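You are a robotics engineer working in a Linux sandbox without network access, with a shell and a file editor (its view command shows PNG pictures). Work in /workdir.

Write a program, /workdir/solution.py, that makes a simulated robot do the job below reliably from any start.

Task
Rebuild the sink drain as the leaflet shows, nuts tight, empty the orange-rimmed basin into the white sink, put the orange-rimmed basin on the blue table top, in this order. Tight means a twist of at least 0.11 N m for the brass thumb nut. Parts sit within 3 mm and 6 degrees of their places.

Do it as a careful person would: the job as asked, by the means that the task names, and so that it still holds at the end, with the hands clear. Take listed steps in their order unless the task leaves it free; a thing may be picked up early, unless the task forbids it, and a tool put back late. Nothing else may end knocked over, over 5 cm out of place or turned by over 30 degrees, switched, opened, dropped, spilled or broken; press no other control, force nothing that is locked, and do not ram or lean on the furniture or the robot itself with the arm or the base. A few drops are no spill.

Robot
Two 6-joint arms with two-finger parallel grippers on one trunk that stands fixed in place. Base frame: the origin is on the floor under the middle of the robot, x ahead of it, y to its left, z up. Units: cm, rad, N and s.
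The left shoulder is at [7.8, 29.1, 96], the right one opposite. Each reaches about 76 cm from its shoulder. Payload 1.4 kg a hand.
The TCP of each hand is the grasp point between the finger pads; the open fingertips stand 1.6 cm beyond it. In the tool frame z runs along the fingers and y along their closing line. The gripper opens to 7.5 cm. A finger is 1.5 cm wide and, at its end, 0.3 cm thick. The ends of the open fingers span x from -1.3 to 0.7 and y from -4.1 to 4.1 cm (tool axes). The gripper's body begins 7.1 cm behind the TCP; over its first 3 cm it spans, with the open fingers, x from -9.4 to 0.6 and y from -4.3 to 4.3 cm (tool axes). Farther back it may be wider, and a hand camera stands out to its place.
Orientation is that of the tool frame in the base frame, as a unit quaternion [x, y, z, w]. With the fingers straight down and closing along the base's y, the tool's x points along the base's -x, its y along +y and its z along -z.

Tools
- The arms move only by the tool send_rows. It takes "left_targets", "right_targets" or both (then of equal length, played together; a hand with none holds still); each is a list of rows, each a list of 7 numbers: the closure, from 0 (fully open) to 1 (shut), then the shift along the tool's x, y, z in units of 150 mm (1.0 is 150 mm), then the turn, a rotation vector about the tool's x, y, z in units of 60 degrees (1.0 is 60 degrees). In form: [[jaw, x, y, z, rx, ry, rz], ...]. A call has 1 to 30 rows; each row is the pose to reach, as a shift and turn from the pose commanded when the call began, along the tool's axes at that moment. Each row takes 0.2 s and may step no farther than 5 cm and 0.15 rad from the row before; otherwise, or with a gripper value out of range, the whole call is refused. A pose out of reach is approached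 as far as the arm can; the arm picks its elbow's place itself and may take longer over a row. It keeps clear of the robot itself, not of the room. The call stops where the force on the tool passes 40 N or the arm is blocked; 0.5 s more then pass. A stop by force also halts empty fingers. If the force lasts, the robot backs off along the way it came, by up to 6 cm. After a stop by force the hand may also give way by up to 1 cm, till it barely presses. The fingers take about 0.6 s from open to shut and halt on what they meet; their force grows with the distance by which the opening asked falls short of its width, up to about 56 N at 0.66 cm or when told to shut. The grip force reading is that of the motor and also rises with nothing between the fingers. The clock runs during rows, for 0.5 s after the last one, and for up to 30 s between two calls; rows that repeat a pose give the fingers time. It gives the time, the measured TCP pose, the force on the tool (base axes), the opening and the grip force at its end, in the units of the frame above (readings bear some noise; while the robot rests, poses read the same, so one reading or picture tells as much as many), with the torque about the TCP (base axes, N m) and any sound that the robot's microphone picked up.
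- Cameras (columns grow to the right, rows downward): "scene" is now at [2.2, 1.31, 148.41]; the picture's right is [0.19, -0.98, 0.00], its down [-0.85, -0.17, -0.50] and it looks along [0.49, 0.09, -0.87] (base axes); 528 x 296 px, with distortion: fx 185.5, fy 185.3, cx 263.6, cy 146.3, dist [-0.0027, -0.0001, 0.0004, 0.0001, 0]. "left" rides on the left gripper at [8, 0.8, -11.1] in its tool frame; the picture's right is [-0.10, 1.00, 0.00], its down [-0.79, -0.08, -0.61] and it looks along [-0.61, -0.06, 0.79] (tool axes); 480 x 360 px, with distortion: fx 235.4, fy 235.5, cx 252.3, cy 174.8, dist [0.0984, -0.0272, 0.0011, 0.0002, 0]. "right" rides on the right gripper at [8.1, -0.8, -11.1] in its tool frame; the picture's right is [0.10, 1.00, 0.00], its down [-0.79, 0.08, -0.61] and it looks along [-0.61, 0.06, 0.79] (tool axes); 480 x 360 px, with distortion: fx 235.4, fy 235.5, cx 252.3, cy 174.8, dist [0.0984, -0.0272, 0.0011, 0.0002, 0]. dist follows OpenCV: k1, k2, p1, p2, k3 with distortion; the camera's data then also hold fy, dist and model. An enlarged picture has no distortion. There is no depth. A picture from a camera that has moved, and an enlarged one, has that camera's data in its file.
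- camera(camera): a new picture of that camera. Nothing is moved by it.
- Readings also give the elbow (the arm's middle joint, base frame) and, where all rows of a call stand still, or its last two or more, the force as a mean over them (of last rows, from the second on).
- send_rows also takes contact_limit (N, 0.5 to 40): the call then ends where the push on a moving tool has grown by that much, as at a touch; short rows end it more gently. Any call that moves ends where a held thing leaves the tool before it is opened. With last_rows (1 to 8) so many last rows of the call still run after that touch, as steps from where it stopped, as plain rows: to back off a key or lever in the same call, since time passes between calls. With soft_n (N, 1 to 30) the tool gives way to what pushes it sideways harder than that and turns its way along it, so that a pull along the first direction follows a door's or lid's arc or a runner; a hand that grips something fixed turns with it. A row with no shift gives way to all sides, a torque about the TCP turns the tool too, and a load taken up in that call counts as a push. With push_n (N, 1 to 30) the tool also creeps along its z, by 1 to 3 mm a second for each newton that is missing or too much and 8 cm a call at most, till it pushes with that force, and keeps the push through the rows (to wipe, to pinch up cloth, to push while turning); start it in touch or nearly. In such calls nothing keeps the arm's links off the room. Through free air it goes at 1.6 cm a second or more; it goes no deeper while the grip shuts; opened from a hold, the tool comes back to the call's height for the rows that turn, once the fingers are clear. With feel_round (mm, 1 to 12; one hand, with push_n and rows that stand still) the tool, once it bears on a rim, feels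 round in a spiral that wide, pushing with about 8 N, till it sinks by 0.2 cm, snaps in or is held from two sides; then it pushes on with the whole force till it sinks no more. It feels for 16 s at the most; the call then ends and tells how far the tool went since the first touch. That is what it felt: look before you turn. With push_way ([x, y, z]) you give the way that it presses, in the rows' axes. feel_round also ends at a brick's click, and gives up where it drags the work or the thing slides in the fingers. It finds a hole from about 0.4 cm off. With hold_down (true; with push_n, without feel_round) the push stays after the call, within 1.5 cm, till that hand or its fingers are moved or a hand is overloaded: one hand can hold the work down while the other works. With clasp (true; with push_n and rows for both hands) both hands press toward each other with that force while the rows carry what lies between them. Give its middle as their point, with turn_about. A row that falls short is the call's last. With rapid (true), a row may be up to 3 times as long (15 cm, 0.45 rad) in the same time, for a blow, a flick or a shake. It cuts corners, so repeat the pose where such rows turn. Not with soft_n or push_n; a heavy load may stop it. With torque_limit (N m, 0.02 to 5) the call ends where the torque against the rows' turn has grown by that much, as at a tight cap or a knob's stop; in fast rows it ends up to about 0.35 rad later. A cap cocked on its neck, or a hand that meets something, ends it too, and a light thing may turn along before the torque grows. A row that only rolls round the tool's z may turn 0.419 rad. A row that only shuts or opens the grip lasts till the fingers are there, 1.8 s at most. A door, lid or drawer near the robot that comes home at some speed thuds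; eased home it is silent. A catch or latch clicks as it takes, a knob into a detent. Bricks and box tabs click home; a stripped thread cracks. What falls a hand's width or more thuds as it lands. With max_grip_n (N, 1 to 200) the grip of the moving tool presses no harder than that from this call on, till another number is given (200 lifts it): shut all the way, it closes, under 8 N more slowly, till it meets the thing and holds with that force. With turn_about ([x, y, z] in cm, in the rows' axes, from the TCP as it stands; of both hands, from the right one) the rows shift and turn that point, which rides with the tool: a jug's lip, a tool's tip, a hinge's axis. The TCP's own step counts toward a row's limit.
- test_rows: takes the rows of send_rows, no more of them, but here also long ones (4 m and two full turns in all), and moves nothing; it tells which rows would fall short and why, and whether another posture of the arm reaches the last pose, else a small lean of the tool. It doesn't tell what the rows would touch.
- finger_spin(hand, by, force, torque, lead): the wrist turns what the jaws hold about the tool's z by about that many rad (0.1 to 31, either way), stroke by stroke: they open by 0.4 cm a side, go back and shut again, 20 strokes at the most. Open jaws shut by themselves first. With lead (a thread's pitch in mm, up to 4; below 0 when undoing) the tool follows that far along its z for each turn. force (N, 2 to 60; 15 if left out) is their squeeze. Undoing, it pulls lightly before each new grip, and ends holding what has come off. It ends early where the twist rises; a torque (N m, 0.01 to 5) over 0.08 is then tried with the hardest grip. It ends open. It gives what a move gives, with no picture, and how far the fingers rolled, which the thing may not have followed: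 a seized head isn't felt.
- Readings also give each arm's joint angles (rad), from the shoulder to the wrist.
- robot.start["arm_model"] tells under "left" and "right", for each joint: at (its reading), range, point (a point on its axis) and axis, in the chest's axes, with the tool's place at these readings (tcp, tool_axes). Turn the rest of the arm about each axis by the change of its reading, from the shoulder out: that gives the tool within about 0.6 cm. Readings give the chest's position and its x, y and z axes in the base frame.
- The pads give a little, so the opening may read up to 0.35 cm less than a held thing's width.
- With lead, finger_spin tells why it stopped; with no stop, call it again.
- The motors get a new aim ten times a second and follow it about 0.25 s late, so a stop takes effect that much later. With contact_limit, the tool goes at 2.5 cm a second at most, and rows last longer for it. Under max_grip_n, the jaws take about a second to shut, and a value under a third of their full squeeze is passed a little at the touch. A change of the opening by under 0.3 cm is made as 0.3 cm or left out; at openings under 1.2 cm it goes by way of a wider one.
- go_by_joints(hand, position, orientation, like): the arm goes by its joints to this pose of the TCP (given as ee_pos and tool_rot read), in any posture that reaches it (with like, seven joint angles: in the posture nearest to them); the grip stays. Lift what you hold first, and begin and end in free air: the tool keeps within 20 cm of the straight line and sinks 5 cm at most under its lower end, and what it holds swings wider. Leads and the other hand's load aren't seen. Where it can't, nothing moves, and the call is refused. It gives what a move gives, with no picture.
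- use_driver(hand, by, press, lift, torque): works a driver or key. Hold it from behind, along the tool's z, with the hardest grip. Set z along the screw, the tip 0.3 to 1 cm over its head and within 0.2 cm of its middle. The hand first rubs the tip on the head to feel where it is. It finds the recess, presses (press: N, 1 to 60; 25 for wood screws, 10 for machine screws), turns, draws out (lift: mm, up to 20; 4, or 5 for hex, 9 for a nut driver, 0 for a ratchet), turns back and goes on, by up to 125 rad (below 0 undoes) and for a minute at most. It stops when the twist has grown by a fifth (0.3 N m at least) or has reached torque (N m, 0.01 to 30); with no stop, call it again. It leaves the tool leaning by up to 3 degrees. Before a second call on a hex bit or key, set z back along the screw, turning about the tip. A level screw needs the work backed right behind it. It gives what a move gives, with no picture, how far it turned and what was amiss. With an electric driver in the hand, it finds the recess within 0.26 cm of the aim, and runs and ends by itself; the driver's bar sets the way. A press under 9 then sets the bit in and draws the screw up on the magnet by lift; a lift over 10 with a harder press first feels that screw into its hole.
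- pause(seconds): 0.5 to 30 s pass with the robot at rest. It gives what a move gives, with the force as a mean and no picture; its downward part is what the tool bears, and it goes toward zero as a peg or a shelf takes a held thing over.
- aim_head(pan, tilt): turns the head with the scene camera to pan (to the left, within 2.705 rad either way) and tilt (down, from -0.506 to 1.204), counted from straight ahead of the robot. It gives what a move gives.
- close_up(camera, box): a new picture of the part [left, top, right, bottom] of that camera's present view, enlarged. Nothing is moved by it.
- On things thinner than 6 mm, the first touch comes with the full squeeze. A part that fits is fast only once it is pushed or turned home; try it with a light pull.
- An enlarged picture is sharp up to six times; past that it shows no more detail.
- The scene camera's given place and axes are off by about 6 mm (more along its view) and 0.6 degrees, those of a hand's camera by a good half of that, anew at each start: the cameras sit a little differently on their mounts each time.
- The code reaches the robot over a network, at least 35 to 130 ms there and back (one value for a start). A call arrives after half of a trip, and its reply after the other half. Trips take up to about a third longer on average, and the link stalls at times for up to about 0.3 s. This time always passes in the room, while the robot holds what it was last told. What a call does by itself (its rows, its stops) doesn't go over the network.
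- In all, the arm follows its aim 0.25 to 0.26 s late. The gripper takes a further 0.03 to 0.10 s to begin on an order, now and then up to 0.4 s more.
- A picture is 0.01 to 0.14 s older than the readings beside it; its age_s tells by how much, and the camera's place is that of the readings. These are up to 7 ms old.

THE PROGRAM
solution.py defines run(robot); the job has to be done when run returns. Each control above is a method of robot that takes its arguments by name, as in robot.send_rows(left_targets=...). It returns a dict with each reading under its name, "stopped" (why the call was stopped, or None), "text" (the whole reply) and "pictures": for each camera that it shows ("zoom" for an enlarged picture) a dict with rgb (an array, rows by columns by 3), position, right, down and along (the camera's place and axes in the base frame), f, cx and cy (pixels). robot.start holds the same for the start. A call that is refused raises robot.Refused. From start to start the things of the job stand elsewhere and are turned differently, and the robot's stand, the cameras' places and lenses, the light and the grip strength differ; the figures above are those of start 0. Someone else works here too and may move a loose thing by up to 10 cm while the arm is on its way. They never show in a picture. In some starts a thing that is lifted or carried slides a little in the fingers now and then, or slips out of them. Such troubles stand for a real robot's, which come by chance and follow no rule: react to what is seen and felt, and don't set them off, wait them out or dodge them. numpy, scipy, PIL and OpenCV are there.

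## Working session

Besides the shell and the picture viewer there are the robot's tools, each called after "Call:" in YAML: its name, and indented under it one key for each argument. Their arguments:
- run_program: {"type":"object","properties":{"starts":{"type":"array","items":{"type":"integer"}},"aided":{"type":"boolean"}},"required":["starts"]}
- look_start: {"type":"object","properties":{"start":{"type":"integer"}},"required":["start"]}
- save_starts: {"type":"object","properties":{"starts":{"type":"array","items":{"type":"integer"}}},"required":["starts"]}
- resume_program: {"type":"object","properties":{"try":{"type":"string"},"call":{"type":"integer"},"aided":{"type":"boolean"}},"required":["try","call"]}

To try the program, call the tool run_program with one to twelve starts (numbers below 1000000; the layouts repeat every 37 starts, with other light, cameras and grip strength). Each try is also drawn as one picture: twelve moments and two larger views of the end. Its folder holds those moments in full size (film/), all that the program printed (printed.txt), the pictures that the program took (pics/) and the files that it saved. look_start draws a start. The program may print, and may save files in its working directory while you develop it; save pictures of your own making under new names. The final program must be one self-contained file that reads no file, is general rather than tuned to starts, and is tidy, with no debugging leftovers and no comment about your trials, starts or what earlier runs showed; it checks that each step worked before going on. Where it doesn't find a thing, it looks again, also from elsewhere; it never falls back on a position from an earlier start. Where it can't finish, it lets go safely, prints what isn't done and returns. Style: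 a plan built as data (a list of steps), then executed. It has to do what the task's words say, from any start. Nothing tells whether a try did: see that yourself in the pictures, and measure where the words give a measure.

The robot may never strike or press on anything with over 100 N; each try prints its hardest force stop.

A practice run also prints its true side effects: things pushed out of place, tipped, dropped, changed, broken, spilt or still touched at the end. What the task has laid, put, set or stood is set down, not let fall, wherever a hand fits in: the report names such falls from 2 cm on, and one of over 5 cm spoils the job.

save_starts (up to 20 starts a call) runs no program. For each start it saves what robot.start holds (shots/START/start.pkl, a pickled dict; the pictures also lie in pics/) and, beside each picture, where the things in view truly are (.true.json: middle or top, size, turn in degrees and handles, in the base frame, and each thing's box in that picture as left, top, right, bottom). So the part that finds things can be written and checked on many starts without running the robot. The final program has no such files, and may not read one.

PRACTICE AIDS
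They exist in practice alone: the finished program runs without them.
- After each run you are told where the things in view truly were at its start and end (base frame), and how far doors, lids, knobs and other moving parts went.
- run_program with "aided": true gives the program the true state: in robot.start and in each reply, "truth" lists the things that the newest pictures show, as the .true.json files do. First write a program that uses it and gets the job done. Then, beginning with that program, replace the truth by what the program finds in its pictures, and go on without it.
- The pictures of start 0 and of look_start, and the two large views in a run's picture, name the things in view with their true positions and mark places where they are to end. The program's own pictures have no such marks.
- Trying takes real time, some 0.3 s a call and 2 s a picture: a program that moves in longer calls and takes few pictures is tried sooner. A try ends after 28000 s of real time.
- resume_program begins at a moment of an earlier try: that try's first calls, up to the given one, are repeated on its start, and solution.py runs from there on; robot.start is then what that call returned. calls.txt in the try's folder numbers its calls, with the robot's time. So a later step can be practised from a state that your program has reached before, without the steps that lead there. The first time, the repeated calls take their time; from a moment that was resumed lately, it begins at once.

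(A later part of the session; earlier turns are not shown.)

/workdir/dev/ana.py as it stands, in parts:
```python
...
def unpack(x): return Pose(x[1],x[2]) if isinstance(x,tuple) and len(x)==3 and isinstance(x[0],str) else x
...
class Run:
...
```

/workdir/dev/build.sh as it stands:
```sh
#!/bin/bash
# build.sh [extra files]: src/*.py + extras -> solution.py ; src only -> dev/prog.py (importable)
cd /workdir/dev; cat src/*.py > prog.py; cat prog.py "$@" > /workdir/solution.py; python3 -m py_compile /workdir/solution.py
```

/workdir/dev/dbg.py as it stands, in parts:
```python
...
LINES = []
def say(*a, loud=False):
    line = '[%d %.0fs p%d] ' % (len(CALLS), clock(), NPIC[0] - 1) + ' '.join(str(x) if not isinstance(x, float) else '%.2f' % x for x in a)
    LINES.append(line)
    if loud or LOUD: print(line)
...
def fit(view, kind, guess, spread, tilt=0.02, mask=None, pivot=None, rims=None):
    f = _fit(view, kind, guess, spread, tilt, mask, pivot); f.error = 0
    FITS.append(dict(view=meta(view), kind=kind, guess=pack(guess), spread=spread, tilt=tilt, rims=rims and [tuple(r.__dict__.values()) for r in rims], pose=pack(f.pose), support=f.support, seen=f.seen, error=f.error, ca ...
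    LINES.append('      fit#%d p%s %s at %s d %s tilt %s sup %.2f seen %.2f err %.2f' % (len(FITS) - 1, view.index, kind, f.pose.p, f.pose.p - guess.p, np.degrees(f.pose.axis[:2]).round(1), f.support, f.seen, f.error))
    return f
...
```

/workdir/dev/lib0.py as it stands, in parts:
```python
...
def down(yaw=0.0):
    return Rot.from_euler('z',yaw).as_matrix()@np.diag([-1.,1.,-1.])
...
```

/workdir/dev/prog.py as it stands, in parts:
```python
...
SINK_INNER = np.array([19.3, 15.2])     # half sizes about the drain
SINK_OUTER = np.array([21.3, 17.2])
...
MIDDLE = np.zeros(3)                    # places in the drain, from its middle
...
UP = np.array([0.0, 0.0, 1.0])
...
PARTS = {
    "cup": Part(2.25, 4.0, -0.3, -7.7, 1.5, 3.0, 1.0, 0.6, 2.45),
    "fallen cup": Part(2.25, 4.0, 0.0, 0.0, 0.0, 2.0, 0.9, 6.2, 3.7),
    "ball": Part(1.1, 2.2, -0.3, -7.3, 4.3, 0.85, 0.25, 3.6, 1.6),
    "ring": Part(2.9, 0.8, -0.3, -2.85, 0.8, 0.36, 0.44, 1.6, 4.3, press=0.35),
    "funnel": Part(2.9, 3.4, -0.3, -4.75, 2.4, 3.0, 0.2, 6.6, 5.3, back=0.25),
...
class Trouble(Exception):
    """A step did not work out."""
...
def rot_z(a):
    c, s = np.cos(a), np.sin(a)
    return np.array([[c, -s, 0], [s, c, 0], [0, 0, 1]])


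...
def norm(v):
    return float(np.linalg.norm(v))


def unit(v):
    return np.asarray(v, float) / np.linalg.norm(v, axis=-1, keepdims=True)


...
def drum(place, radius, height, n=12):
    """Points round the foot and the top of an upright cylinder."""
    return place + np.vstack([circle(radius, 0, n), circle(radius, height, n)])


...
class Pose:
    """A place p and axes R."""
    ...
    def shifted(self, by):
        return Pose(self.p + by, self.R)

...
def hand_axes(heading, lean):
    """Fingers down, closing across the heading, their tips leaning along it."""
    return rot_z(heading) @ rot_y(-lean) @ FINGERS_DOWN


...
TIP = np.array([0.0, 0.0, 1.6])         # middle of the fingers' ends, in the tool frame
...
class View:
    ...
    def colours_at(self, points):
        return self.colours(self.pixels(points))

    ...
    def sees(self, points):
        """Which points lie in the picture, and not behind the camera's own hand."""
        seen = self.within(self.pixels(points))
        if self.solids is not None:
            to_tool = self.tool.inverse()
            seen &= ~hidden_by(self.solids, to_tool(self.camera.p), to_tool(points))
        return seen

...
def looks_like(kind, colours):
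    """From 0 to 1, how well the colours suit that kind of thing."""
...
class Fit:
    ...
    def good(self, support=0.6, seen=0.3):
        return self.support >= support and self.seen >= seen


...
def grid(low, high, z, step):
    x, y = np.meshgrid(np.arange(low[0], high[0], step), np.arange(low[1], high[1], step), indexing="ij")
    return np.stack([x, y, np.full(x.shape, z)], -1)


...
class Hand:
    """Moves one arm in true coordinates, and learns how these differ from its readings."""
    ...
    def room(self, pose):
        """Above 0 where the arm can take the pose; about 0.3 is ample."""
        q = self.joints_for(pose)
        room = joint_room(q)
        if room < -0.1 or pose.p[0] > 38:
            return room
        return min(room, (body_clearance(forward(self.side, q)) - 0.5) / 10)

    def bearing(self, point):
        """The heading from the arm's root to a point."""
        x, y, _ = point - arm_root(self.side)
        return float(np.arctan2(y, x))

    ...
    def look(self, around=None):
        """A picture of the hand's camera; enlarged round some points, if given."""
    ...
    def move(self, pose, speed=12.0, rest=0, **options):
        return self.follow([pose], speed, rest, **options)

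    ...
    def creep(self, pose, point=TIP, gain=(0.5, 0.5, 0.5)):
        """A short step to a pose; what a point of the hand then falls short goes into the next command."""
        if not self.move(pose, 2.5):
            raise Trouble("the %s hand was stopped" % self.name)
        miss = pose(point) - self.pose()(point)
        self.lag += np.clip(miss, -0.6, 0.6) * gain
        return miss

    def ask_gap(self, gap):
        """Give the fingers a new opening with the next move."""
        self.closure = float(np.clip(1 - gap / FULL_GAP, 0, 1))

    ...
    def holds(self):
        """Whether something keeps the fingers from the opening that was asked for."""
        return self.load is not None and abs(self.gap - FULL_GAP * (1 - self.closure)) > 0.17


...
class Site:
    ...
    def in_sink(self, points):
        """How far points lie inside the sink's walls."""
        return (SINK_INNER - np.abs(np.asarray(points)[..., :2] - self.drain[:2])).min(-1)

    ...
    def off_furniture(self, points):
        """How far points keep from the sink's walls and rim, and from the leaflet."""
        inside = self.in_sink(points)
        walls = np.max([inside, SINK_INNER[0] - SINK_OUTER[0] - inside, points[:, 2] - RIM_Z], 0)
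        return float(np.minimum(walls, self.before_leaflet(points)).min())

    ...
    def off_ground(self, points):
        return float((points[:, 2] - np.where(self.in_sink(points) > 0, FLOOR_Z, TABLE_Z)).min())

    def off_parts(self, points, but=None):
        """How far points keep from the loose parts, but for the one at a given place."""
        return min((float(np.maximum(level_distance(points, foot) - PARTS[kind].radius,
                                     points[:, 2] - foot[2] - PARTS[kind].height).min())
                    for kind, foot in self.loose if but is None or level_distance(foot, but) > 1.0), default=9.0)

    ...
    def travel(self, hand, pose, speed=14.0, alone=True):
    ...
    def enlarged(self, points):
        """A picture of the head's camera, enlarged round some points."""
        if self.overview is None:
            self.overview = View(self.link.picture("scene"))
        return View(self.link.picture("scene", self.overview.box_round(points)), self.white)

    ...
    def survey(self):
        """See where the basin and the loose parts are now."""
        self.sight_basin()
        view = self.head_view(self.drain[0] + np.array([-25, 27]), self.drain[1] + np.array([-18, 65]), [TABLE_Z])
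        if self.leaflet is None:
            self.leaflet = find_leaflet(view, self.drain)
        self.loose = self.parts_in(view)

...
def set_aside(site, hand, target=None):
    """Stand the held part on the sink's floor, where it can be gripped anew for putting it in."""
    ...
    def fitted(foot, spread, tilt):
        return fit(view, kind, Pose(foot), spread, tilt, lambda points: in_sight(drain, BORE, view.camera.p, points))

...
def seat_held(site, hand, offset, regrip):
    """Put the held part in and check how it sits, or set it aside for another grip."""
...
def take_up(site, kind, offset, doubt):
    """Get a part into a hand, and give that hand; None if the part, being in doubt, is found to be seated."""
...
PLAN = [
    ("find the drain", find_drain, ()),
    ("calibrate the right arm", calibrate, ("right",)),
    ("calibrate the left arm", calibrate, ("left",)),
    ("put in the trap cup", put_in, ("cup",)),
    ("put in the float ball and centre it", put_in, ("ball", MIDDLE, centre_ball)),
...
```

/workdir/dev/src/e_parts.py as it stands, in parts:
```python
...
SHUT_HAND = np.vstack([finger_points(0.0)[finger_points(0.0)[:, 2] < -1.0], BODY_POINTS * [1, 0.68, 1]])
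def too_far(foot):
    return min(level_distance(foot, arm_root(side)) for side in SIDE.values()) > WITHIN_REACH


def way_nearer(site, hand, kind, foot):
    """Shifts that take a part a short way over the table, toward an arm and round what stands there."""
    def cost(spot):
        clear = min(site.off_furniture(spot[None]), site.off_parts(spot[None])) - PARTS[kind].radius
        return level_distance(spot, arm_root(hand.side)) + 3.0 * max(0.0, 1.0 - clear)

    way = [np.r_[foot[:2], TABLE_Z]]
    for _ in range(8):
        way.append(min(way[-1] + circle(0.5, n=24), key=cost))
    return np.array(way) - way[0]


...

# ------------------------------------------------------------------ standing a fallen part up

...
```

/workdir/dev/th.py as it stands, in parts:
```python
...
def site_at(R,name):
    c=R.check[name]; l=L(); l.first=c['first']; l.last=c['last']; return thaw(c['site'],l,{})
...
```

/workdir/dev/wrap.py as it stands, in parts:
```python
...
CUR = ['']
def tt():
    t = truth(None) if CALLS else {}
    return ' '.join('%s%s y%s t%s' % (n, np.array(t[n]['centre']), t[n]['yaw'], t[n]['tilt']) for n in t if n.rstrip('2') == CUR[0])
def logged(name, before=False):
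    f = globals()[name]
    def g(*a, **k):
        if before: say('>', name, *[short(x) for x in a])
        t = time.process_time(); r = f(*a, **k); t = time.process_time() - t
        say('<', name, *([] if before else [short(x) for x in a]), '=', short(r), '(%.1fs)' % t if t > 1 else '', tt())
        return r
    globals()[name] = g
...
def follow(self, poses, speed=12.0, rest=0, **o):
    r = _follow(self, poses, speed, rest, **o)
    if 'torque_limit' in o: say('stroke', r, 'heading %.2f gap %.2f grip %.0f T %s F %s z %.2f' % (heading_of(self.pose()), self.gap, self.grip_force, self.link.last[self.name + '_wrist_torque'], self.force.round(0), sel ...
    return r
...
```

```bash
cd /workdir/dev; python3 - <<'E'
p='src/e_parts.py'; s=open(p).read()
a=s.index('def way_nearer(site, hand, kind, foot):'); b=s.index('# ------------------------------------------------------------------ standing a fallen part up')
s=s[:a]+'''def free_way(site, hand, kind, foot):
    """How far, up to 12 cm, a part can slide toward an arm before it nears the sink's rim or another part."""
    def clear(length):
        spot = foot - length * rot_z(hand.bearing(foot))[:, 0]
        return min(SINK_INNER[0] - SINK_OUTER[0] - site.in_sink(spot), site.off_parts(spot[None])) - PARTS[kind].radius

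    return next((length for length in np.arange(0, 12, 0.5) if clear(length + 0.5) < 1.0), 12.0)


def way_aside(site, hand, kind, foot, side):
    """How far a part must go to the left (side 1) or the right (-1) for its way toward an arm to be free."""
    way = side * rot_z(hand.bearing(foot))[:, 1]
    return next((d for d in np.arange(0, 9, 0.5) if free_way(site, hand, kind, foot + d * way) == 12), 9.0)


def laid_out(site, hand, tip, side, shift):
    """The hand on its side, its shut fingers' ends at a place and free for a shift; None if it cannot be so."""
    def margin(pose):
        points = np.vstack([pose(SHUT_HAND) + share * shift for share in (0, 0.5, 1)])
        clear = min(site.off_furniture(points), site.off_ground(points), site.off_parts(points))
        return min(hand.room(pose), hand.room(pose.shifted(shift)), (clear - 0.3) / 10, 0.15)

    best = max((Pose(tip, hand_axes(hand.bearing(tip), lean) @ rot_z(1.4 * side)) @ Pose(-TIP)
                for lean in np.arange(0.7, 1.21, 0.025)), key=margin)
    return best if margin(best) > 0.02 else None


def next_stroke(site, hand, kind, foot, side):
    """How the fingers can move a part on: their first pose, their shift, and how far they are pressed down.

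    Against its side they push it past what is in its way; on its top they draw it toward the arm.
    """
    part, (out, left, _) = PARTS[kind], rot_z(hand.bearing(foot)).T
    aside, length = way_aside(site, hand, kind, foot, side), min(free_way(site, hand, kind, foot), 4.0)
    flank = foot + 0.55 * UP + 0.6 * out - (part.radius + 1.6) * side * left
    top = foot + (part.height + 0.3) * UP + (0.3 if kind == "grate" else part.radius - 0.35) * out
    strokes = [(flank, (aside + 2.2) * side * left, 0.0)] if aside > 0 else []
    strokes += [(top - short * out, -length * out, 1.2) for short in np.arange(0, 1, 0.15) if length > 0]
    for tip, shift, press in strokes:
        pose = laid_out(site, hand, tip, side, shift)
        if pose is not None and kind != "ball":
            return pose, shift, press
    raise Trouble("no hand reaches the %s" % kind)


def sight_aslant(hand, kind, foot):
    """Where a part is for a low camera: by its edges if it stands upright, else by the middle of its colour."""
    view = hand.look(drum(foot, 5.0, 0.0))
    places = grid(foot[:2] - 7, foot[:2] + 7, foot[2] + PARTS[kind].height / 2, 0.1).reshape(-1, 3)
    weights = looks_like(kind, view.colours_at(places)) * view.sees(places)
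    if weights.sum() < 100:
        raise Trouble("the %s is not where it was seen" % kind)
    spot = np.r_[weights @ places[:, :2] / weights.sum(), foot[2]]
    found = fit(view, kind, Pose(spot), 0.5, 0.03)
    return found.pose.p if found.good(0.8) else spot


def draw_nearer(site, kind, index):
    """Move a part that no hand can grip over the table, stroke by stroke, with the ends of the shut fingers."""
    hand, foot = site.hands["left"], site.loose.pop(index)[1]
    inward = -rot_z(hand.bearing(foot))[:, 0]
    side = min((1, -1), key=lambda side: way_aside(site, hand, kind, foot, side))
    pose = next_stroke(site, hand, kind, foot + 1.5 * inward, side)[0]
    hand.ask_gap(0.0)
    site.travel(hand, pose.shifted(9.0 * inward + 4.5 * UP))
    try:
        for _ in range(16):
            hand.move(pose.shifted(2.0 * inward + 4.5 * UP), 5.0, rest=2)
            foot = sight_aslant(hand, kind, foot)
            if not too_far(foot):
                break
            pose, shift, press = next_stroke(site, hand, kind, foot, side)
            hand.move(pose.shifted(2.8 * UP), 5.0)
            for height in (2.0, 1.4, 0.9, 0.5):
                hand.creep(pose.shifted(height * UP))
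            hand.follow([pose.shifted(way - press * UP) for way in (0.0, shift)], 2.0, rest=2)
            hand.move(pose.shifted(shift + 3.0 * UP), 4.0)
            foot = foot + shift / 2
    finally:
        site.loose.insert(index, (kind, foot))
        hand.follow([hand.goal.shifted(2.0 * UP), pose.shifted(9.0 * inward + 4.5 * UP)], 5.0)


'''+s[b:]
open(p,'w').write(s)
E
cat > s8.py <<'E'
logged('draw_nearer', True); logged('next_stroke'); logged('sight_aslant')
SITE = [None]
_dn = draw_nearer
def draw_nearer(site, *a):
    SITE[0] = site
    try: return _dn(site, *a)
    finally: SITE[0] = None
_f2 = Hand.follow
def follow2(self, poses, speed=12.0, rest=0, **o):
    r = _f2(self, poses, speed, rest, **o)
    if SITE[0] is not None and speed == 2.0:
        say('DRAG', r, 'tip', self.pose()(TIP), 'want', poses[-1](TIP), 'F', self.force, tt())
        self.look(drum(self.pose()(TIP), 3.0, 2.0))
    return r
Hand.follow = follow2
_clear = clear_hands
def clear_hands(site):
    _clear(site); site.enlarged(drum(site.drain, 25.0, 10.0))
PLAN[-1] = (PLAN[-1][0], clear_hands, ())
E
./build.sh dbg.py wrap.py s4.py s8.py; cat > j8.py <<'E'
from th import *
for r in ('59.24','59.61','59.98','59.135','60.98','60.172','60.209'):
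    R=Run(r); site=site_at(R,'10'); site.loose=[]; site.basin=None; h=site.hands['left']
    foot=np.array([f for f in [unpack(f['pose']).p for f in R.fits if f['kind']=='nut' and f['support']>.9] if f[0]>70][0])
    print(r,foot,site.leaflet,[way_aside(site,h,'nut',foot,s) for s in (1,-1)])
    for k in range(12):
        if too_far(foot): 
            try: pose,shift,press=next_stroke(site,h,'nut',foot,1)
            except Trouble as t: print('  ',t); break
            out=rot_z(h.bearing(foot))[:,0]; over=(pose(TIP)-foot)@out
            pts=pose(SHUT_HAND)
            print('   ',foot[:2],'push' if not press else 'draw','over %.2f lean %.2f room %.2f clear %.2f'%(over,np.pi-pose.tilt,h.room(pose),site.off_furniture(pts)),shift[:2])
            foot=foot+(unit(shift)*(norm(shift)-1.5) if not press else shift if over>.4 else unit(shift)*min(norm(shift),0.6))
            if k>3 and r!='59.24' and not press: break
E
python3 j8.py
```

```text
59.24 [78.09 10.07 73.94] [-0.  78.4] [np.float64(5.0), 9.0]
    [78.09 10.07] draw over 0.55 lean 1.13 room 0.05 clear 0.75 [-1.93  0.53]
    [76.16 10.6 ] push over 0.60 lean 0.98 room 0.08 clear 0.94 [1.79 6.46]
    [77.55 15.61] draw over 0.55 lean 1.03 room 0.16 clear 2.46 [-3.92  0.79]
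    [73.62 16.4 ] draw over 0.55 lean 0.77 room 0.18 clear 3.17 [-3.92  0.79]
    [69.7  17.19] draw over 0.55 lean 0.70 room 0.33 clear 3.34 [-3.92  0.79]
    [65.78 17.98] draw over 0.55 lean 0.70 room 0.50 clear 3.34 [-3.92  0.79]
59.61 [76.63  9.82 74.14] [-0.02 76.49] [np.float64(4.0), 9.0]
    [76.63  9.82] draw over 0.55 lean 1.13 room 0.09 clear 0.95 [-2.4   0.69]
    [74.22 10.51] push over 0.60 lean 0.92 room 0.10 clear 1.29 [1.7  5.96]
    [75.52 15.03] draw over 0.55 lean 0.98 room 0.16 clear 2.88 [-3.91  0.84]
    [71.61 15.87] draw over 0.55 lean 0.72 room 0.16 clear 3.49 [-3.91  0.84]
    [67.69 16.71] draw over 0.55 lean 0.70 room 0.37 clear 3.54 [-3.91  0.84]
    [63.78 17.55] draw over 0.55 lean 0.70 room 0.52 clear 3.54 [-3.91  0.84]
59.98 [77.45  9.79 74.18] [ 0.01 77.27] [np.float64(4.0), 9.0]
    [77.45  9.79] draw over 0.55 lean 1.13 room 0.09 clear 0.99 [-2.41  0.68]
    [75.05 10.47] push over 0.60 lean 0.95 room 0.13 clear 1.26 [1.69 5.97]
    [76.33 14.99] draw over 0.55 lean 0.98 room 0.17 clear 2.92 [-3.91  0.83]
    [72.42 15.83] draw over 0.55 lean 0.72 room 0.16 clear 3.53 [-3.91  0.83]
    [68.5  16.66] draw over 0.55 lean 0.70 room 0.36 clear 3.58 [-3.91  0.83]
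    [64.59 17.49] draw over 0.55 lean 0.70 room 0.52 clear 3.58 [-3.91  0.83]
59.135 [78.31  9.18 74.15] [-0.02 78.15] [np.float64(4.0), 9.0]
    [78.31  9.18] draw over 0.55 lean 1.13 room 0.09 clear 0.96 [-2.4   0.69]
    [75.91  9.88] push over 0.60 lean 0.92 room 0.10 clear 1.30 [1.72 5.96]
    [77.21 14.39] draw over 0.55 lean 0.98 room 0.16 clear 2.88 [-3.91  0.86]
    [73.3  15.25] draw over 0.55 lean 0.72 room 0.15 clear 3.50 [-3.91  0.86]
    [69.39 16.11] draw over 0.55 lean 0.70 room 0.36 clear 3.55 [-3.91  0.86]
    [65.48 16.96] draw over 0.55 lean 0.70 room 0.52 clear 3.55 [-3.91  0.86]
60.98 [77.41  9.83 74.17] [ 0.01 77.19] [np.float64(4.0), 9.0]
    [77.41  9.83] draw over 0.55 lean 1.13 room 0.09 clear 0.98 [-2.41  0.68]
    [75.01 10.51] push over 0.60 lean 0.92 room 0.10 clear 1.32 [1.68 5.97]
    [76.28 15.04] draw over 0.55 lean 0.98 room 0.17 clear 2.90 [-3.91  0.83]
    [72.37 15.87] draw over 0.55 lean 0.72 room 0.16 clear 3.51 [-3.91  0.83]
    [68.46 16.7 ] draw over 0.55 lean 0.70 room 0.37 clear 3.57 [-3.91  0.83]
    [64.55 17.53] draw over 0.55 lean 0.70 room 0.52 clear 3.57 [-3.91  0.83]
60.172 [76.95  9.73 74.13] [ 0.01 77.04] [np.float64(4.0), 9.0]
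    [76.95  9.73] draw over 0.55 lean 1.10 room 0.07 clear 1.18 [-2.4   0.69]
    [74.55 10.42] push over 0.60 lean 0.92 room 0.10 clear 1.28 [1.7  5.96]
    [75.84 14.94] draw over 0.55 lean 0.98 room 0.17 clear 2.86 [-3.91  0.84]
    [71.93 15.78] draw over 0.55 lean 0.72 room 0.16 clear 3.48 [-3.91  0.84]
    [68.02 16.62] draw over 0.55 lean 0.70 room 0.37 clear 3.53 [-3.91  0.84]
    [64.11 17.47] draw over 0.55 lean 0.70 room 0.52 clear 3.53 [-3.91  0.84]
60.209 [76.65  9.23 74.09] [-0.02 76.21] [np.float64(4.5), 9.0]
    [76.65  9.23] draw over 0.55 lean 1.10 room 0.07 clear 1.14 [-2.4   0.71]
    [74.25  9.94] push over 0.60 lean 0.92 room 0.10 clear 1.25 [1.75 5.95]
    [75.58 14.45] draw over 0.55 lean 0.98 room 0.17 clear 2.76 [-3.9   0.87]
    [71.67 15.32] draw over 0.55 lean 0.72 room 0.16 clear 3.44 [-3.9   0.87]
    [67.77 16.19] draw over 0.55 lean 0.70 room 0.36 clear 3.50 [-3.9   0.87]
    [63.87 17.06] draw over 0.55 lean 0.70 room 0.52 clear 3.50 [-3.9   0.87]
```

```bash
cd /workdir/dev; python3 - <<'E'
p='src/e_parts.py'; s=open(p).read()
s=s.replace("""    top = foot + (part.height + 0.3) * UP + (0.3 if kind == "grate" else part.radius - 0.35) * out
""","""    top = foot + (part.height + 0.3) * UP + (0.7 + (0.6 if kind == "grate" else part.radius)) * out
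""")
s=s.replace("for short in np.arange(0, 1, 0.15) if length > 0]","for short in np.arange(0, 2, 0.15) if length > 0]")
s=s.replace("return best if margin(best) > 0.02 else None","return best if margin(best) > 0.04 else None")
s=s.replace("Against its side they push it past what is in its way; on its top they draw it toward the arm.","Against its side they push it past what is in its way; hooked over its top they draw it toward the arm.")
open(p,'w').write(s)
E
cat > t_drag.py <<'E'
def drag_test(site):
    CUR[0] = 'nut'
    for k in range(3):
        site.survey()
        far = [i for i, (kind, foot) in enumerate(site.loose) if kind == 'nut' and too_far(foot) and foot[0] > 64]
        if not far: break
        try: draw_nearer(site, 'nut', far[0])
        except Trouble as t: print('trouble', t)
    print('rounds', k, 'strokes', sum('DRAG' in l for l in LINES), tt())
PLAN[7] = ('drag', drag_test, ())
STEPS = [0, 1, 2, 6, 7]
E
./build.sh dbg.py wrap.py s4.py s8.py t_drag.py; python3 j8.py | head -24
```

```text
59.24 [78.09 10.07 73.94] [-0.  78.4] [np.float64(5.0), 9.0]
    [78.09 10.07] draw over 0.55 lean 1.13 room 0.05 clear 0.75 [-1.93  0.53]
    [76.16 10.6 ] push over 0.60 lean 0.98 room 0.08 clear 0.94 [1.79 6.46]
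    [77.55 15.61] draw over 1.60 lean 1.10 room 0.13 clear 1.79 [-3.92  0.79]
    [73.62 16.4 ] draw over 1.60 lean 0.83 room 0.17 clear 3.05 [-3.92  0.79]
    [69.7  17.19] draw over 1.60 lean 0.70 room 0.28 clear 3.34 [-3.92  0.79]
    [65.78 17.98] draw over 1.60 lean 0.70 room 0.46 clear 3.34 [-3.92  0.79]
59.61 [76.63  9.82 74.14] [-0.02 76.49] [np.float64(4.0), 9.0]
    [76.63  9.82] draw over 1.00 lean 1.15 room 0.05 clear 0.72 [-2.4   0.69]
    [74.22 10.51] push over 0.60 lean 0.92 room 0.10 clear 1.29 [1.7  5.96]
    [75.52 15.03] draw over 1.60 lean 1.08 room 0.17 clear 2.22 [-3.91  0.84]
    [71.61 15.87] draw over 1.60 lean 0.80 room 0.19 clear 3.32 [-3.91  0.84]
    [67.69 16.71] draw over 1.60 lean 0.70 room 0.31 clear 3.54 [-3.91  0.84]
    [63.78 17.55] draw over 1.60 lean 0.70 room 0.48 clear 3.54 [-3.91  0.84]
59.98 [77.45  9.79 74.18] [ 0.01 77.27] [np.float64(4.0), 9.0]
    [77.45  9.79] draw over 1.00 lean 1.15 room 0.05 clear 0.76 [-2.41  0.68]
    [75.05 10.47] push over 0.60 lean 0.95 room 0.13 clear 1.26 [1.69 5.97]
    [76.33 14.99] draw over 1.60 lean 1.05 room 0.15 clear 2.48 [-3.91  0.83]
    [72.42 15.83] draw over 1.60 lean 0.80 room 0.19 clear 3.36 [-3.91  0.83]
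    [68.5  16.66] draw over 1.60 lean 0.70 room 0.31 clear 3.58 [-3.91  0.83]
    [64.59 17.49] draw over 1.60 lean 0.70 room 0.48 clear 3.58 [-3.91  0.83]
59.135 [78.31  9.18 74.15] [-0.02 78.15] [np.float64(4.0), 9.0]
    [78.31  9.18] draw over 1.00 lean 1.15 room 0.05 clear 0.73 [-2.4   0.69]
    [75.91  9.88] push over 0.60 lean 0.92 room 0.10 clear 1.30 [1.72 5.96]
```

Call:
run_program:
  starts: [24,61,98,135,172,209]
  aided: true

```text
start 24: the program ran to its end; ended at 416 s after 276 calls; force stops 0; side effects: none; picture: runs/061_start24/film.png
truly, at the start (base frame, cm): teal trap cup middle [58.2, 27.4, 76.0], turned 48.0 degrees; orange float ball middle [30.4, 24.5, 75.1], turned -30.0 degrees; black seal ring middle [39.9, 19.4, 74.4], turned -101.0 degrees; blue dip funnel middle [59.9, 13.6, 75.7], turned -36.0 degrees; yellow hair sieve middle [50.9, 15.7, 74.7], turned -77.0 degrees; cream drain grate middle [47.1, 47.9, 75.1], turned 101.0 degrees; brass thumb nut middle [43.6, 38.2, 74.7], turned 8.0 degrees; brass thumb nut middle [77.3, 8.8, 74.7], turned -86.0 degrees; orange-rimmed basin middle [48.8, -35.3, 79.8], turned 46.0 degrees; blue table top top [62.9, -5.0, 74.0], turned -90.0 degrees; grey ball rest middle [35.9, 28.0, 74.2], turned -90.0 degrees
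truly, at the end (base frame, cm): teal trap cup middle [58.2, 27.4, 76.0], turned 48.0 degrees; orange float ball middle [30.4, 24.5, 75.1], turned -30.0 degrees; black seal ring middle [39.9, 19.4, 74.4], turned -101.0 degrees; blue dip funnel middle [52.1, -4.9, 63.2], turned -57.0 degrees; yellow hair sieve middle [50.9, 15.7, 74.7], turned -77.0 degrees; cream drain grate middle [47.1, 47.9, 75.1], turned 101.0 degrees; brass thumb nut middle [43.6, 38.2, 74.7], turned 8.0 degrees; orange-rimmed basin middle [48.8, -35.3, 79.8], turned 46.0 degrees; blue table top top [62.9, -5.0, 74.0], turned -90.0 degrees; grey ball rest middle [35.9, 28.0, 74.2], turned -90.0 degrees
Going at it again, as the funnel is not seated.
Going at it again, as the funnel hangs in the drain.
Going at it again, as the funnel hangs in the drain.
Going at it again, as the funnel hangs in the drain.
Going at it again, as the funnel hangs in the drain.
Going at it again, as the funnel hangs in the drain.
[274 408s p56] FAILED put in the dip funnel the funnel hangs in the drain

start 61: the program ran to its end; ended at 415 s after 280 calls; force stops 0; side effects: none; picture: runs/061_start61/film.png
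truly, at the start (base frame, cm): teal trap cup middle [58.2, 27.4, 76.0], turned 48.0 degrees; orange float ball middle [30.4, 24.5, 75.1], turned -30.0 degrees; black seal ring middle [39.9, 19.4, 74.4], turned -101.0 degrees; blue dip funnel middle [59.9, 13.6, 75.7], turned -36.0 degrees; yellow hair sieve middle [50.8, 15.8, 74.7], turned -77.0 degrees; cream drain grate middle [47.1, 47.9, 75.1], turned 101.0 degrees; brass thumb nut middle [43.6, 38.2, 74.7], turned 8.0 degrees; brass thumb nut middle [77.3, 8.8, 74.7], turned -86.0 degrees; orange-rimmed basin middle [48.8, -35.3, 79.8], turned 46.0 degrees; blue table top top [62.9, -5.0, 74.0], turned -90.0 degrees; grey ball rest middle [35.9, 28.0, 74.2], turned -90.0 degrees
truly, at the end (base frame, cm): teal trap cup middle [58.2, 27.4, 76.0], turned 48.0 degrees; orange float ball middle [30.4, 24.5, 75.1], turned -30.0 degrees; black seal ring middle [39.9, 19.4, 74.4], turned -101.0 degrees; blue dip funnel middle [52.1, -5.0, 63.2], turned -59.0 degrees; yellow hair sieve middle [50.8, 15.8, 74.7], turned -77.0 degrees; cream drain grate middle [47.1, 47.9, 75.1], turned 101.0 degrees; brass thumb nut middle [43.6, 38.2, 74.7], turned 8.0 degrees; brass thumb nut middle [77.3, 8.8, 74.7], turned -86.0 degrees; orange-rimmed basin middle [48.8, -35.3, 79.8], turned 46.0 degrees; blue table top top [62.9, -5.0, 74.0], turned -90.0 degrees; grey ball rest middle [35.9, 28.0, 74.2], turned -90.0 degrees
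Going at it again, as the funnel is not seated.
Going at it again, as the funnel hangs in the drain.
Going at it again, as the funnel hangs in the drain.
Going at it again, as the funnel hangs in the drain.
Going at it again, as the funnel hangs in the drain.
Going at it again, as the funnel hangs in the drain.
[278 408s p58] FAILED put in the dip funnel the funnel hangs in the drain

start 98: the program ran to its end; ended at 419 s after 276 calls; force stops 0; side effects: none; picture: runs/061_start98/film.png
truly, at the start (base frame, cm): teal trap cup middle [58.2, 27.4, 76.0], turned 48.0 degrees; orange float ball middle [30.4, 24.5, 75.1], turned -30.0 degrees; black seal ring middle [39.9, 19.4, 74.4], turned -101.0 degrees; blue dip funnel middle [59.9, 13.6, 75.7], turned -36.0 degrees; yellow hair sieve middle [50.8, 15.8, 74.7], turned -77.0 degrees; cream drain grate middle [47.1, 47.9, 75.1], turned 101.0 degrees; brass thumb nut middle [43.6, 38.2, 74.7], turned 8.0 degrees; brass thumb nut middle [77.3, 8.8, 74.7], turned -86.0 degrees; orange-rimmed basin middle [48.8, -35.3, 79.8], turned 46.0 degrees; blue table top top [62.9, -5.0, 74.0], turned -90.0 degrees; grey ball rest middle [35.9, 28.0, 74.2], turned -90.0 degrees
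truly, at the end (base frame, cm): teal trap cup middle [58.2, 27.4, 76.0], turned 48.0 degrees; orange float ball middle [30.4, 24.5, 75.1], turned -30.0 degrees; black seal ring middle [39.9, 19.4, 74.4], turned -101.0 degrees; blue dip funnel middle [52.1, -4.9, 63.2], turned -57.0 degrees; yellow hair sieve middle [50.8, 15.8, 74.7], turned -77.0 degrees; cream drain grate middle [47.1, 47.9, 75.1], turned 101.0 degrees; brass thumb nut middle [43.6, 38.2, 74.7], turned 8.0 degrees; orange-rimmed basin middle [48.8, -35.3, 79.8], turned 46.0 degrees; blue table top top [62.9, -5.0, 74.0], turned -90.0 degrees; grey ball rest middle [35.9, 28.0, 74.2], turned -90.0 degrees
Going at it again, as the funnel is not seated.
Going at it again, as the funnel hangs in the drain.
Going at it again, as the funnel hangs in the drain.
Going at it again, as the funnel hangs in the drain.
Going at it again, as the funnel hangs in the drain.
Going at it again, as the funnel hangs in the drain.
[274 411s p56] FAILED put in the dip funnel the funnel hangs in the drain

start 135: the program ran to its end; ended at 428 s after 276 calls; force stops 0; side effects: none; picture: runs/061_start135/film.png
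truly, at the start (base frame, cm): teal trap cup middle [58.2, 27.4, 76.0], turned 48.0 degrees; orange float ball middle [30.4, 24.5, 75.1], turned -30.0 degrees; black seal ring middle [39.9, 19.4, 74.4], turned -101.0 degrees; blue dip funnel middle [59.9, 13.6, 75.7], turned -36.0 degrees; yellow hair sieve middle [50.9, 15.7, 74.7], turned -77.0 degrees; cream drain grate middle [47.1, 47.9, 75.1], turned 101.0 degrees; brass thumb nut middle [43.6, 38.2, 74.7], turned 8.0 degrees; brass thumb nut middle [77.3, 8.8, 74.7], turned -86.0 degrees; orange-rimmed basin middle [48.8, -35.3, 79.8], turned 46.0 degrees; blue table top top [62.9, -5.0, 74.0], turned -90.0 degrees; grey ball rest middle [35.9, 28.0, 74.2], turned -90.0 degrees
truly, at the end (base frame, cm): teal trap cup middle [58.2, 27.4, 76.0], turned 48.0 degrees; orange float ball middle [30.4, 24.5, 75.1], turned -30.0 degrees; black seal ring middle [39.9, 19.4, 74.4], turned -101.0 degrees; blue dip funnel middle [52.1, -4.8, 63.2], turned -60.0 degrees; yellow hair sieve middle [50.9, 15.7, 74.7], turned -77.0 degrees; cream drain grate middle [47.1, 47.9, 75.1], turned 101.0 degrees; brass thumb nut middle [43.6, 38.2, 74.7], turned 8.0 degrees; brass thumb nut middle [77.3, 8.8, 74.7], turned -86.0 degrees; orange-rimmed basin middle [48.8, -35.3, 79.8], turned 46.0 degrees; blue table top top [62.9, -5.0, 74.0], turned -90.0 degrees; grey ball rest middle [35.9, 28.0, 74.2], turned -90.0 degrees
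Going at it again, as the funnel is not seated.
Going at it again, as the funnel hangs in the drain.
Going at it again, as the funnel hangs in the drain.
Going at it again, as the funnel hangs in the drain.
Going at it again, as the funnel hangs in the drain.
Going at it again, as the funnel hangs in the drain.
[274 420s p56] FAILED put in the dip funnel the funnel hangs in the drain

start 172: the program ran to its end; ended at 413 s after 279 calls; force stops 0; side effects: none; picture: runs/061_start172/film.png
truly, at the start (base frame, cm): teal trap cup middle [58.2, 27.4, 76.0], turned 48.0 degrees; orange float ball middle [30.4, 24.5, 75.1], turned -30.0 degrees; black seal ring middle [39.9, 19.4, 74.4], turned -101.0 degrees; blue dip funnel middle [59.9, 13.6, 75.7], turned -36.0 degrees; yellow hair sieve middle [50.9, 15.7, 74.7], turned -77.0 degrees; cream drain grate middle [47.1, 47.9, 75.1], turned 101.0 degrees; brass thumb nut middle [43.6, 38.2, 74.7], turned 8.0 degrees; brass thumb nut middle [77.3, 8.8, 74.7], turned -86.0 degrees; orange-rimmed basin middle [48.8, -35.3, 79.8], turned 46.0 degrees; blue table top top [62.9, -5.0, 74.0], turned -90.0 degrees; grey ball rest middle [35.9, 28.0, 74.2], turned -90.0 degrees
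truly, at the end (base frame, cm): teal trap cup middle [58.2, 27.4, 76.0], turned 48.0 degrees; orange float ball middle [30.4, 24.5, 75.1], turned -30.0 degrees; black seal ring middle [39.9, 19.4, 74.4], turned -101.0 degrees; blue dip funnel middle [52.1, -5.0, 63.2], turned -59.0 degrees; yellow hair sieve middle [50.9, 15.7, 74.7], turned -77.0 degrees; cream drain grate middle [47.1, 47.9, 75.1], turned 101.0 degrees; brass thumb nut middle [43.6, 38.2, 74.7], turned 8.0 degrees; brass thumb nut middle [77.3, 8.8, 74.7], turned -86.0 degrees; orange-rimmed basin middle [48.8, -35.3, 79.8], turned 46.0 degrees; blue table top top [62.9, -5.0, 74.0], turned -90.0 degrees; grey ball rest middle [35.9, 28.0, 74.2], turned -90.0 degrees
Going at it again, as the funnel is not seated.
Going at it again, as the funnel hangs in the drain.
Going at it again, as the funnel hangs in the drain.
Going at it again, as the funnel hangs in the drain.
Going at it again, as the funnel hangs in the drain.
Going at it again, as the funnel hangs in the drain.
[277 405s p58] FAILED put in the dip funnel the funnel hangs in the drain

start 209: the program ran to its end; ended at 436 s after 275 calls; force stops 0; side effects: none; picture: runs/061_start209/film.png
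truly, at the start (base frame, cm): teal trap cup middle [58.2, 27.4, 76.0], turned 48.0 degrees; orange float ball middle [30.4, 24.5, 75.1], turned -30.0 degrees; black seal ring middle [39.9, 19.4, 74.4], turned -101.0 degrees; blue dip funnel middle [59.9, 13.6, 75.7], turned -36.0 degrees; yellow hair sieve middle [50.9, 15.7, 74.7], turned -77.0 degrees; cream drain grate middle [47.1, 47.9, 75.1], turned 101.0 degrees; brass thumb nut middle [43.6, 38.2, 74.7], turned 8.0 degrees; brass thumb nut middle [77.3, 8.8, 74.7], turned -86.0 degrees; orange-rimmed basin middle [48.8, -35.3, 79.8], turned 46.0 degrees; blue table top top [62.9, -5.0, 74.0], turned -90.0 degrees; grey ball rest middle [35.9, 28.0, 74.2], turned -90.0 degrees
truly, at the end (base frame, cm): teal trap cup middle [58.2, 27.4, 76.0], turned 48.0 degrees; orange float ball middle [30.4, 24.5, 75.1], turned -30.0 degrees; black seal ring middle [39.9, 19.4, 74.4], turned -101.0 degrees; blue dip funnel middle [52.0, -5.0, 63.2], turned -59.0 degrees; yellow hair sieve middle [50.9, 15.7, 74.7], turned -77.0 degrees; cream drain grate middle [47.1, 47.9, 75.1], turned 101.0 degrees; brass thumb nut middle [43.6, 38.2, 74.7], turned 8.0 degrees; brass thumb nut middle [77.3, 8.8, 74.7], turned -86.0 degrees; orange-rimmed basin middle [48.8, -35.3, 79.8], turned 46.0 degrees; blue table top top [62.9, -5.0, 74.0], turned -90.0 degrees; grey ball rest middle [35.9, 28.0, 74.2], turned -90.0 degrees
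Going at it again, as the funnel is not seated.
Going at it again, as the funnel hangs in the drain.
Going at it again, as the funnel hangs in the drain.
Going at it again, as the funnel hangs in the drain.
Going at it again, as the funnel hangs in the drain.
Going at it again, as the funnel hangs in the drain.
[273 428s p56] FAILED put in the dip funnel the funnel hangs in the drain
```

```bash
cd /workdir/dev; cat >> t_drag.py <<'E'
def funnel_away(site):
    CUR[0] = 'funnel'
    for k in range(3):
        try:
            hand = take_up(site, 'funnel', MIDDLE, False); seat_held(site, hand, MIDDLE, False); break
        except Trouble as t:
            if 'not seated' in str(t): break
            for h in site.hands.values():
                if h.holds(): set_aside(site, h)
    site.fitted.append('funnel')
PLAN[6] = ('funnel', funnel_away, ())
E
./build.sh dbg.py wrap.py s4.py s8.py t_drag.py
```

```text
(no output)
```

Call:
run_program:
  starts: [24,61,98,135,172,209]
  aided: true

```text
start 24: the program ran to its end; ended at 262 s after 169 calls; force stops 0; side effects: none; picture: runs/062_start24/film.png
truly, at the start (base frame, cm): teal trap cup middle [58.2, 27.4, 76.0], turned 48.0 degrees; orange float ball middle [30.4, 24.5, 75.1], turned -30.0 degrees; black seal ring middle [39.9, 19.4, 74.4], turned -101.0 degrees; blue dip funnel middle [59.9, 13.6, 75.7], turned -36.0 degrees; yellow hair sieve middle [50.9, 15.7, 74.7], turned -77.0 degrees; cream drain grate middle [47.1, 47.9, 75.1], turned 101.0 degrees; brass thumb nut middle [43.6, 38.2, 74.7], turned 8.0 degrees; brass thumb nut middle [77.3, 8.8, 74.7], turned -86.0 degrees; orange-rimmed basin middle [48.8, -35.3, 79.8], turned 46.0 degrees; blue table top top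 [62.9, -5.0, 74.0], turned -90.0 degrees; grey ball rest middle [35.9, 28.0, 74.2], turned -90.0 degrees
truly, at the end (base frame, cm): teal trap cup middle [58.2, 27.4, 76.0], turned 48.0 degrees; orange float ball middle [30.4, 24.5, 75.1], turned -30.0 degrees; black seal ring middle [39.9, 19.4, 74.4], turned -101.0 degrees; blue dip funnel middle [51.9, -5.1, 63.2], turned -59.0 degrees; yellow hair sieve middle [50.9, 15.7, 74.7], turned -77.0 degrees; cream drain grate middle [47.1, 47.9, 75.1], turned 101.0 degrees; brass thumb nut middle [43.6, 38.2, 74.7], turned 8.0 degrees; brass thumb nut middle [60.1, 18.7, 74.7], turned -84.0 degrees; orange-rimmed basin middle [48.8, -35.3, 79.8], turned 46.0 degrees; blue table top top [62.9, -5.0, 74.0], turned -90.0 degrees; grey ball rest middle [35.9, 28.0, 74.2], turned -90.0 degrees
truly, parts that move: long wall tap lever turns from 0 (shut) to 80 (open) degrees: 0 at the start, 0 to 0 on the way, 0 at the end
rounds 1 strokes 8 nut[43.6 38.2 74.7] y8.0 t0 nut2[60.1 18.7 74.7] y-84.0 t0
[169 262s p47] DONE

start 61: the program ran to its end; ended at 242 s after 158 calls; force stops 0; side effects: none; picture: runs/062_start61/film.png
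truly, at the start (base frame, cm): teal trap cup middle [58.2, 27.4, 76.0], turned 48.0 degrees; orange float ball middle [30.4, 24.5, 75.1], turned -30.0 degrees; black seal ring middle [39.9, 19.4, 74.4], turned -101.0 degrees; blue dip funnel middle [59.9, 13.6, 75.7], turned -36.0 degrees; yellow hair sieve middle [50.8, 15.8, 74.7], turned -77.0 degrees; cream drain grate middle [47.1, 47.9, 75.1], turned 101.0 degrees; brass thumb nut middle [43.6, 38.2, 74.7], turned 8.0 degrees; brass thumb nut middle [77.3, 8.8, 74.7], turned -86.0 degrees; orange-rimmed basin middle [48.8, -35.3, 79.8], turned 46.0 degrees; blue table top top [62.9, -5.0, 74.0], turned -90.0 degrees; grey ball rest middle [35.9, 28.0, 74.2], turned -90.0 degrees
truly, at the end (base frame, cm): teal trap cup middle [58.2, 27.4, 76.0], turned 48.0 degrees; orange float ball middle [30.4, 24.5, 75.1], turned -30.0 degrees; black seal ring middle [39.9, 19.4, 74.4], turned -101.0 degrees; blue dip funnel middle [52.0, -5.0, 63.2], turned -57.0 degrees; yellow hair sieve middle [50.8, 15.8, 74.7], turned -77.0 degrees; cream drain grate middle [47.1, 47.9, 75.1], turned 101.0 degrees; brass thumb nut middle [43.6, 38.2, 74.7], turned 8.0 degrees; brass thumb nut middle [62.8, 17.9, 74.7], turned -59.0 degrees; orange-rimmed basin middle [48.8, -35.3, 79.8], turned 46.0 degrees; blue table top top [62.9, -5.0, 74.0], turned -90.0 degrees; grey ball rest middle [35.9, 28.0, 74.2], turned -90.0 degrees
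truly, parts that move: long wall tap lever turns from 0 (shut) to 80 (open) degrees: 0 at the start, 0 to 0 on the way, 0 at the end
rounds 1 strokes 7 nut[43.6 38.2 74.7] y8.0 t0 nut2[62.8 17.9 74.7] y-59.0 t0
[158 242s p45] DONE

start 98: the program ran to its end; ended at 263 s after 169 calls; force stops 0; side effects: none; picture: runs/062_start98/film.png
truly, at the start (base frame, cm): teal trap cup middle [58.2, 27.4, 76.0], turned 48.0 degrees; orange float ball middle [30.4, 24.5, 75.1], turned -30.0 degrees; black seal ring middle [39.9, 19.4, 74.4], turned -101.0 degrees; blue dip funnel middle [59.9, 13.6, 75.7], turned -36.0 degrees; yellow hair sieve middle [50.8, 15.8, 74.7], turned -77.0 degrees; cream drain grate middle [47.1, 47.9, 75.1], turned 101.0 degrees; brass thumb nut middle [43.6, 38.2, 74.7], turned 8.0 degrees; brass thumb nut middle [77.3, 8.8, 74.7], turned -86.0 degrees; orange-rimmed basin middle [48.8, -35.3, 79.8], turned 46.0 degrees; blue table top top [62.9, -5.0, 74.0], turned -90.0 degrees; grey ball rest middle [35.9, 28.0, 74.2], turned -90.0 degrees
truly, at the end (base frame, cm): teal trap cup middle [58.2, 27.4, 76.0], turned 48.0 degrees; orange float ball middle [30.4, 24.5, 75.1], turned -30.0 degrees; black seal ring middle [39.9, 19.4, 74.4], turned -101.0 degrees; blue dip funnel middle [52.0, -5.1, 63.2], turned -58.0 degrees; yellow hair sieve middle [50.8, 15.8, 74.7], turned -77.0 degrees; cream drain grate middle [47.1, 47.9, 75.1], turned 101.0 degrees; brass thumb nut middle [43.6, 38.2, 74.7], turned 8.0 degrees; brass thumb nut middle [59.8, 18.6, 74.7], turned -49.0 degrees; orange-rimmed basin middle [48.8, -35.3, 79.8], turned 46.0 degrees; blue table top top [62.9, -5.0, 74.0], turned -90.0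 degrees; grey ball rest middle [35.9, 28.0, 74.2], turned -90.0 degrees
truly, parts that move: long wall tap lever turns from 0 (shut) to 80 (open) degrees: 0 at the start, 0 to 0 on the way, 0 at the end
rounds 1 strokes 8 nut[43.6 38.2 74.7] y8.0 t0 nut2[59.8 18.6 74.7] y-49.0 t0
[169 263s p47] DONE

start 135: the program ran to its end; ended at 268 s after 168 calls; force stops 0; side effects: none; picture: runs/062_start135/film.png
truly, at the start (base frame, cm): teal trap cup middle [58.2, 27.4, 76.0], turned 48.0 degrees; orange float ball middle [30.4, 24.5, 75.1], turned -30.0 degrees; black seal ring middle [39.9, 19.4, 74.4], turned -101.0 degrees; blue dip funnel middle [59.9, 13.6, 75.7], turned -36.0 degrees; yellow hair sieve middle [50.9, 15.7, 74.7], turned -77.0 degrees; cream drain grate middle [47.1, 47.9, 75.1], turned 101.0 degrees; brass thumb nut middle [43.6, 38.2, 74.7], turned 8.0 degrees; brass thumb nut middle [77.3, 8.8, 74.7], turned -86.0 degrees; orange-rimmed basin middle [48.8, -35.3, 79.8], turned 46.0 degrees; blue table top top [62.9, -5.0, 74.0], turned -90.0 degrees; grey ball rest middle [35.9, 28.0, 74.2], turned -90.0 degrees
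truly, at the end (base frame, cm): teal trap cup middle [58.2, 27.4, 76.0], turned 48.0 degrees; orange float ball middle [30.4, 24.5, 75.1], turned -30.0 degrees; black seal ring middle [39.9, 19.4, 74.4], turned -101.0 degrees; blue dip funnel middle [51.8, -5.0, 63.2], turned -55.0 degrees; yellow hair sieve middle [50.9, 15.7, 74.7], turned -77.0 degrees; cream drain grate middle [47.1, 47.9, 75.1], turned 101.0 degrees; brass thumb nut middle [43.6, 38.2, 74.7], turned 8.0 degrees; brass thumb nut middle [59.7, 18.6, 74.7], turned -53.0 degrees; orange-rimmed basin middle [48.8, -35.3, 79.8], turned 46.0 degrees; blue table top top [62.9, -5.0, 74.0], turned -90.0 degrees; grey ball rest middle [35.9, 28.0, 74.2], turned -90.0 degrees
truly, parts that move: long wall tap lever turns from 0 (shut) to 80 (open) degrees: 0 at the start, 0 to 0 on the way, 0 at the end
rounds 1 strokes 8 nut[43.6 38.2 74.7] y8.0 t0 nut2[59.7 18.6 74.7] y-53.0 t0
[168 267s p47] DONE

start 172: the program ran to its end; ended at 242 s after 157 calls; force stops 0; side effects: none; picture: runs/062_start172/film.png
truly, at the start (base frame, cm): teal trap cup middle [58.2, 27.4, 76.0], turned 48.0 degrees; orange float ball middle [30.4, 24.5, 75.1], turned -30.0 degrees; black seal ring middle [39.9, 19.4, 74.4], turned -101.0 degrees; blue dip funnel middle [59.9, 13.6, 75.7], turned -36.0 degrees; yellow hair sieve middle [50.9, 15.7, 74.7], turned -77.0 degrees; cream drain grate middle [47.1, 47.9, 75.1], turned 101.0 degrees; brass thumb nut middle [43.6, 38.2, 74.7], turned 8.0 degrees; brass thumb nut middle [77.3, 8.8, 74.7], turned -86.0 degrees; orange-rimmed basin middle [48.8, -35.3, 79.8], turned 46.0 degrees; blue table top top [62.9, -5.0, 74.0], turned -90.0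 degrees; grey ball rest middle [35.9, 28.0, 74.2], turned -90.0 degrees
truly, at the end (base frame, cm): teal trap cup middle [58.2, 27.4, 76.0], turned 48.0 degrees; orange float ball middle [30.4, 24.5, 75.1], turned -30.0 degrees; black seal ring middle [39.9, 19.4, 74.4], turned -101.0 degrees; blue dip funnel middle [52.0, -5.0, 63.2], turned -57.0 degrees; yellow hair sieve middle [50.9, 15.7, 74.7], turned -77.0 degrees; cream drain grate middle [47.1, 47.9, 75.1], turned 101.0 degrees; brass thumb nut middle [43.6, 38.2, 74.7], turned 8.0 degrees; brass thumb nut middle [62.1, 18.0, 74.7], turned -49.0 degrees; orange-rimmed basin middle [48.8, -35.3, 79.8], turned 46.0 degrees; blue table top top [62.9, -5.0, 74.0], turned -90.0 degrees; grey ball rest middle [35.9, 28.0, 74.2], turned -90.0 degrees
truly, parts that move: long wall tap lever turns from 0 (shut) to 80 (open) degrees: 0 at the start, 0 to 0 on the way, 0 at the end
rounds 1 strokes 7 nut[43.6 38.2 74.7] y8.0 t0 nut2[62.1 18.  74.7] y-49.0 t0
[157 242s p45] DONE

start 209: the program ran to its end; ended at 258 s after 158 calls; force stops 0; side effects: none; picture: runs/062_start209/film.png
truly, at the start (base frame, cm): teal trap cup middle [58.2, 27.4, 76.0], turned 48.0 degrees; orange float ball middle [30.4, 24.5, 75.1], turned -30.0 degrees; black seal ring middle [39.9, 19.4, 74.4], turned -101.0 degrees; blue dip funnel middle [59.9, 13.6, 75.7], turned -36.0 degrees; yellow hair sieve middle [50.9, 15.7, 74.7], turned -77.0 degrees; cream drain grate middle [47.1, 47.9, 75.1], turned 101.0 degrees; brass thumb nut middle [43.6, 38.2, 74.7], turned 8.0 degrees; brass thumb nut middle [77.3, 8.8, 74.7], turned -86.0 degrees; orange-rimmed basin middle [48.8, -35.3, 79.8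], turned 46.0 degrees; blue table top top [62.9, -5.0, 74.0], turned -90.0 degrees; grey ball rest middle [35.9, 28.0, 74.2], turned -90.0 degrees
truly, at the end (base frame, cm): teal trap cup middle [58.2, 27.4, 76.0], turned 48.0 degrees; orange float ball middle [30.4, 24.5, 75.1], turned -30.0 degrees; black seal ring middle [39.9, 19.4, 74.4], turned -101.0 degrees; blue dip funnel middle [52.0, -5.0, 63.2], turned -57.0 degrees; yellow hair sieve middle [50.9, 15.7, 74.7], turned -77.0 degrees; cream drain grate middle [47.1, 47.9, 75.1], turned 101.0 degrees; brass thumb nut middle [43.6, 38.2, 74.7], turned 8.0 degrees; brass thumb nut middle [62.9, 17.9, 74.7], turned -62.0 degrees; orange-rimmed basin middle [48.8, -35.3, 79.8], turned 46.0 degrees; blue table top top [62.9, -5.0, 74.0], turned -90.0 degrees; grey ball rest middle [35.9, 28.0, 74.2], turned -90.0 degrees
truly, parts that move: long wall tap lever turns from 0 (shut) to 80 (open) degrees: 0 at the start, 0 to 0 on the way, 0 at the end
rounds 1 strokes 7 nut[43.6 38.2 74.7] y8.0 t0 nut2[62.9 17.9 74.7] y-62.0 t0
[158 258s p45] DONE
```

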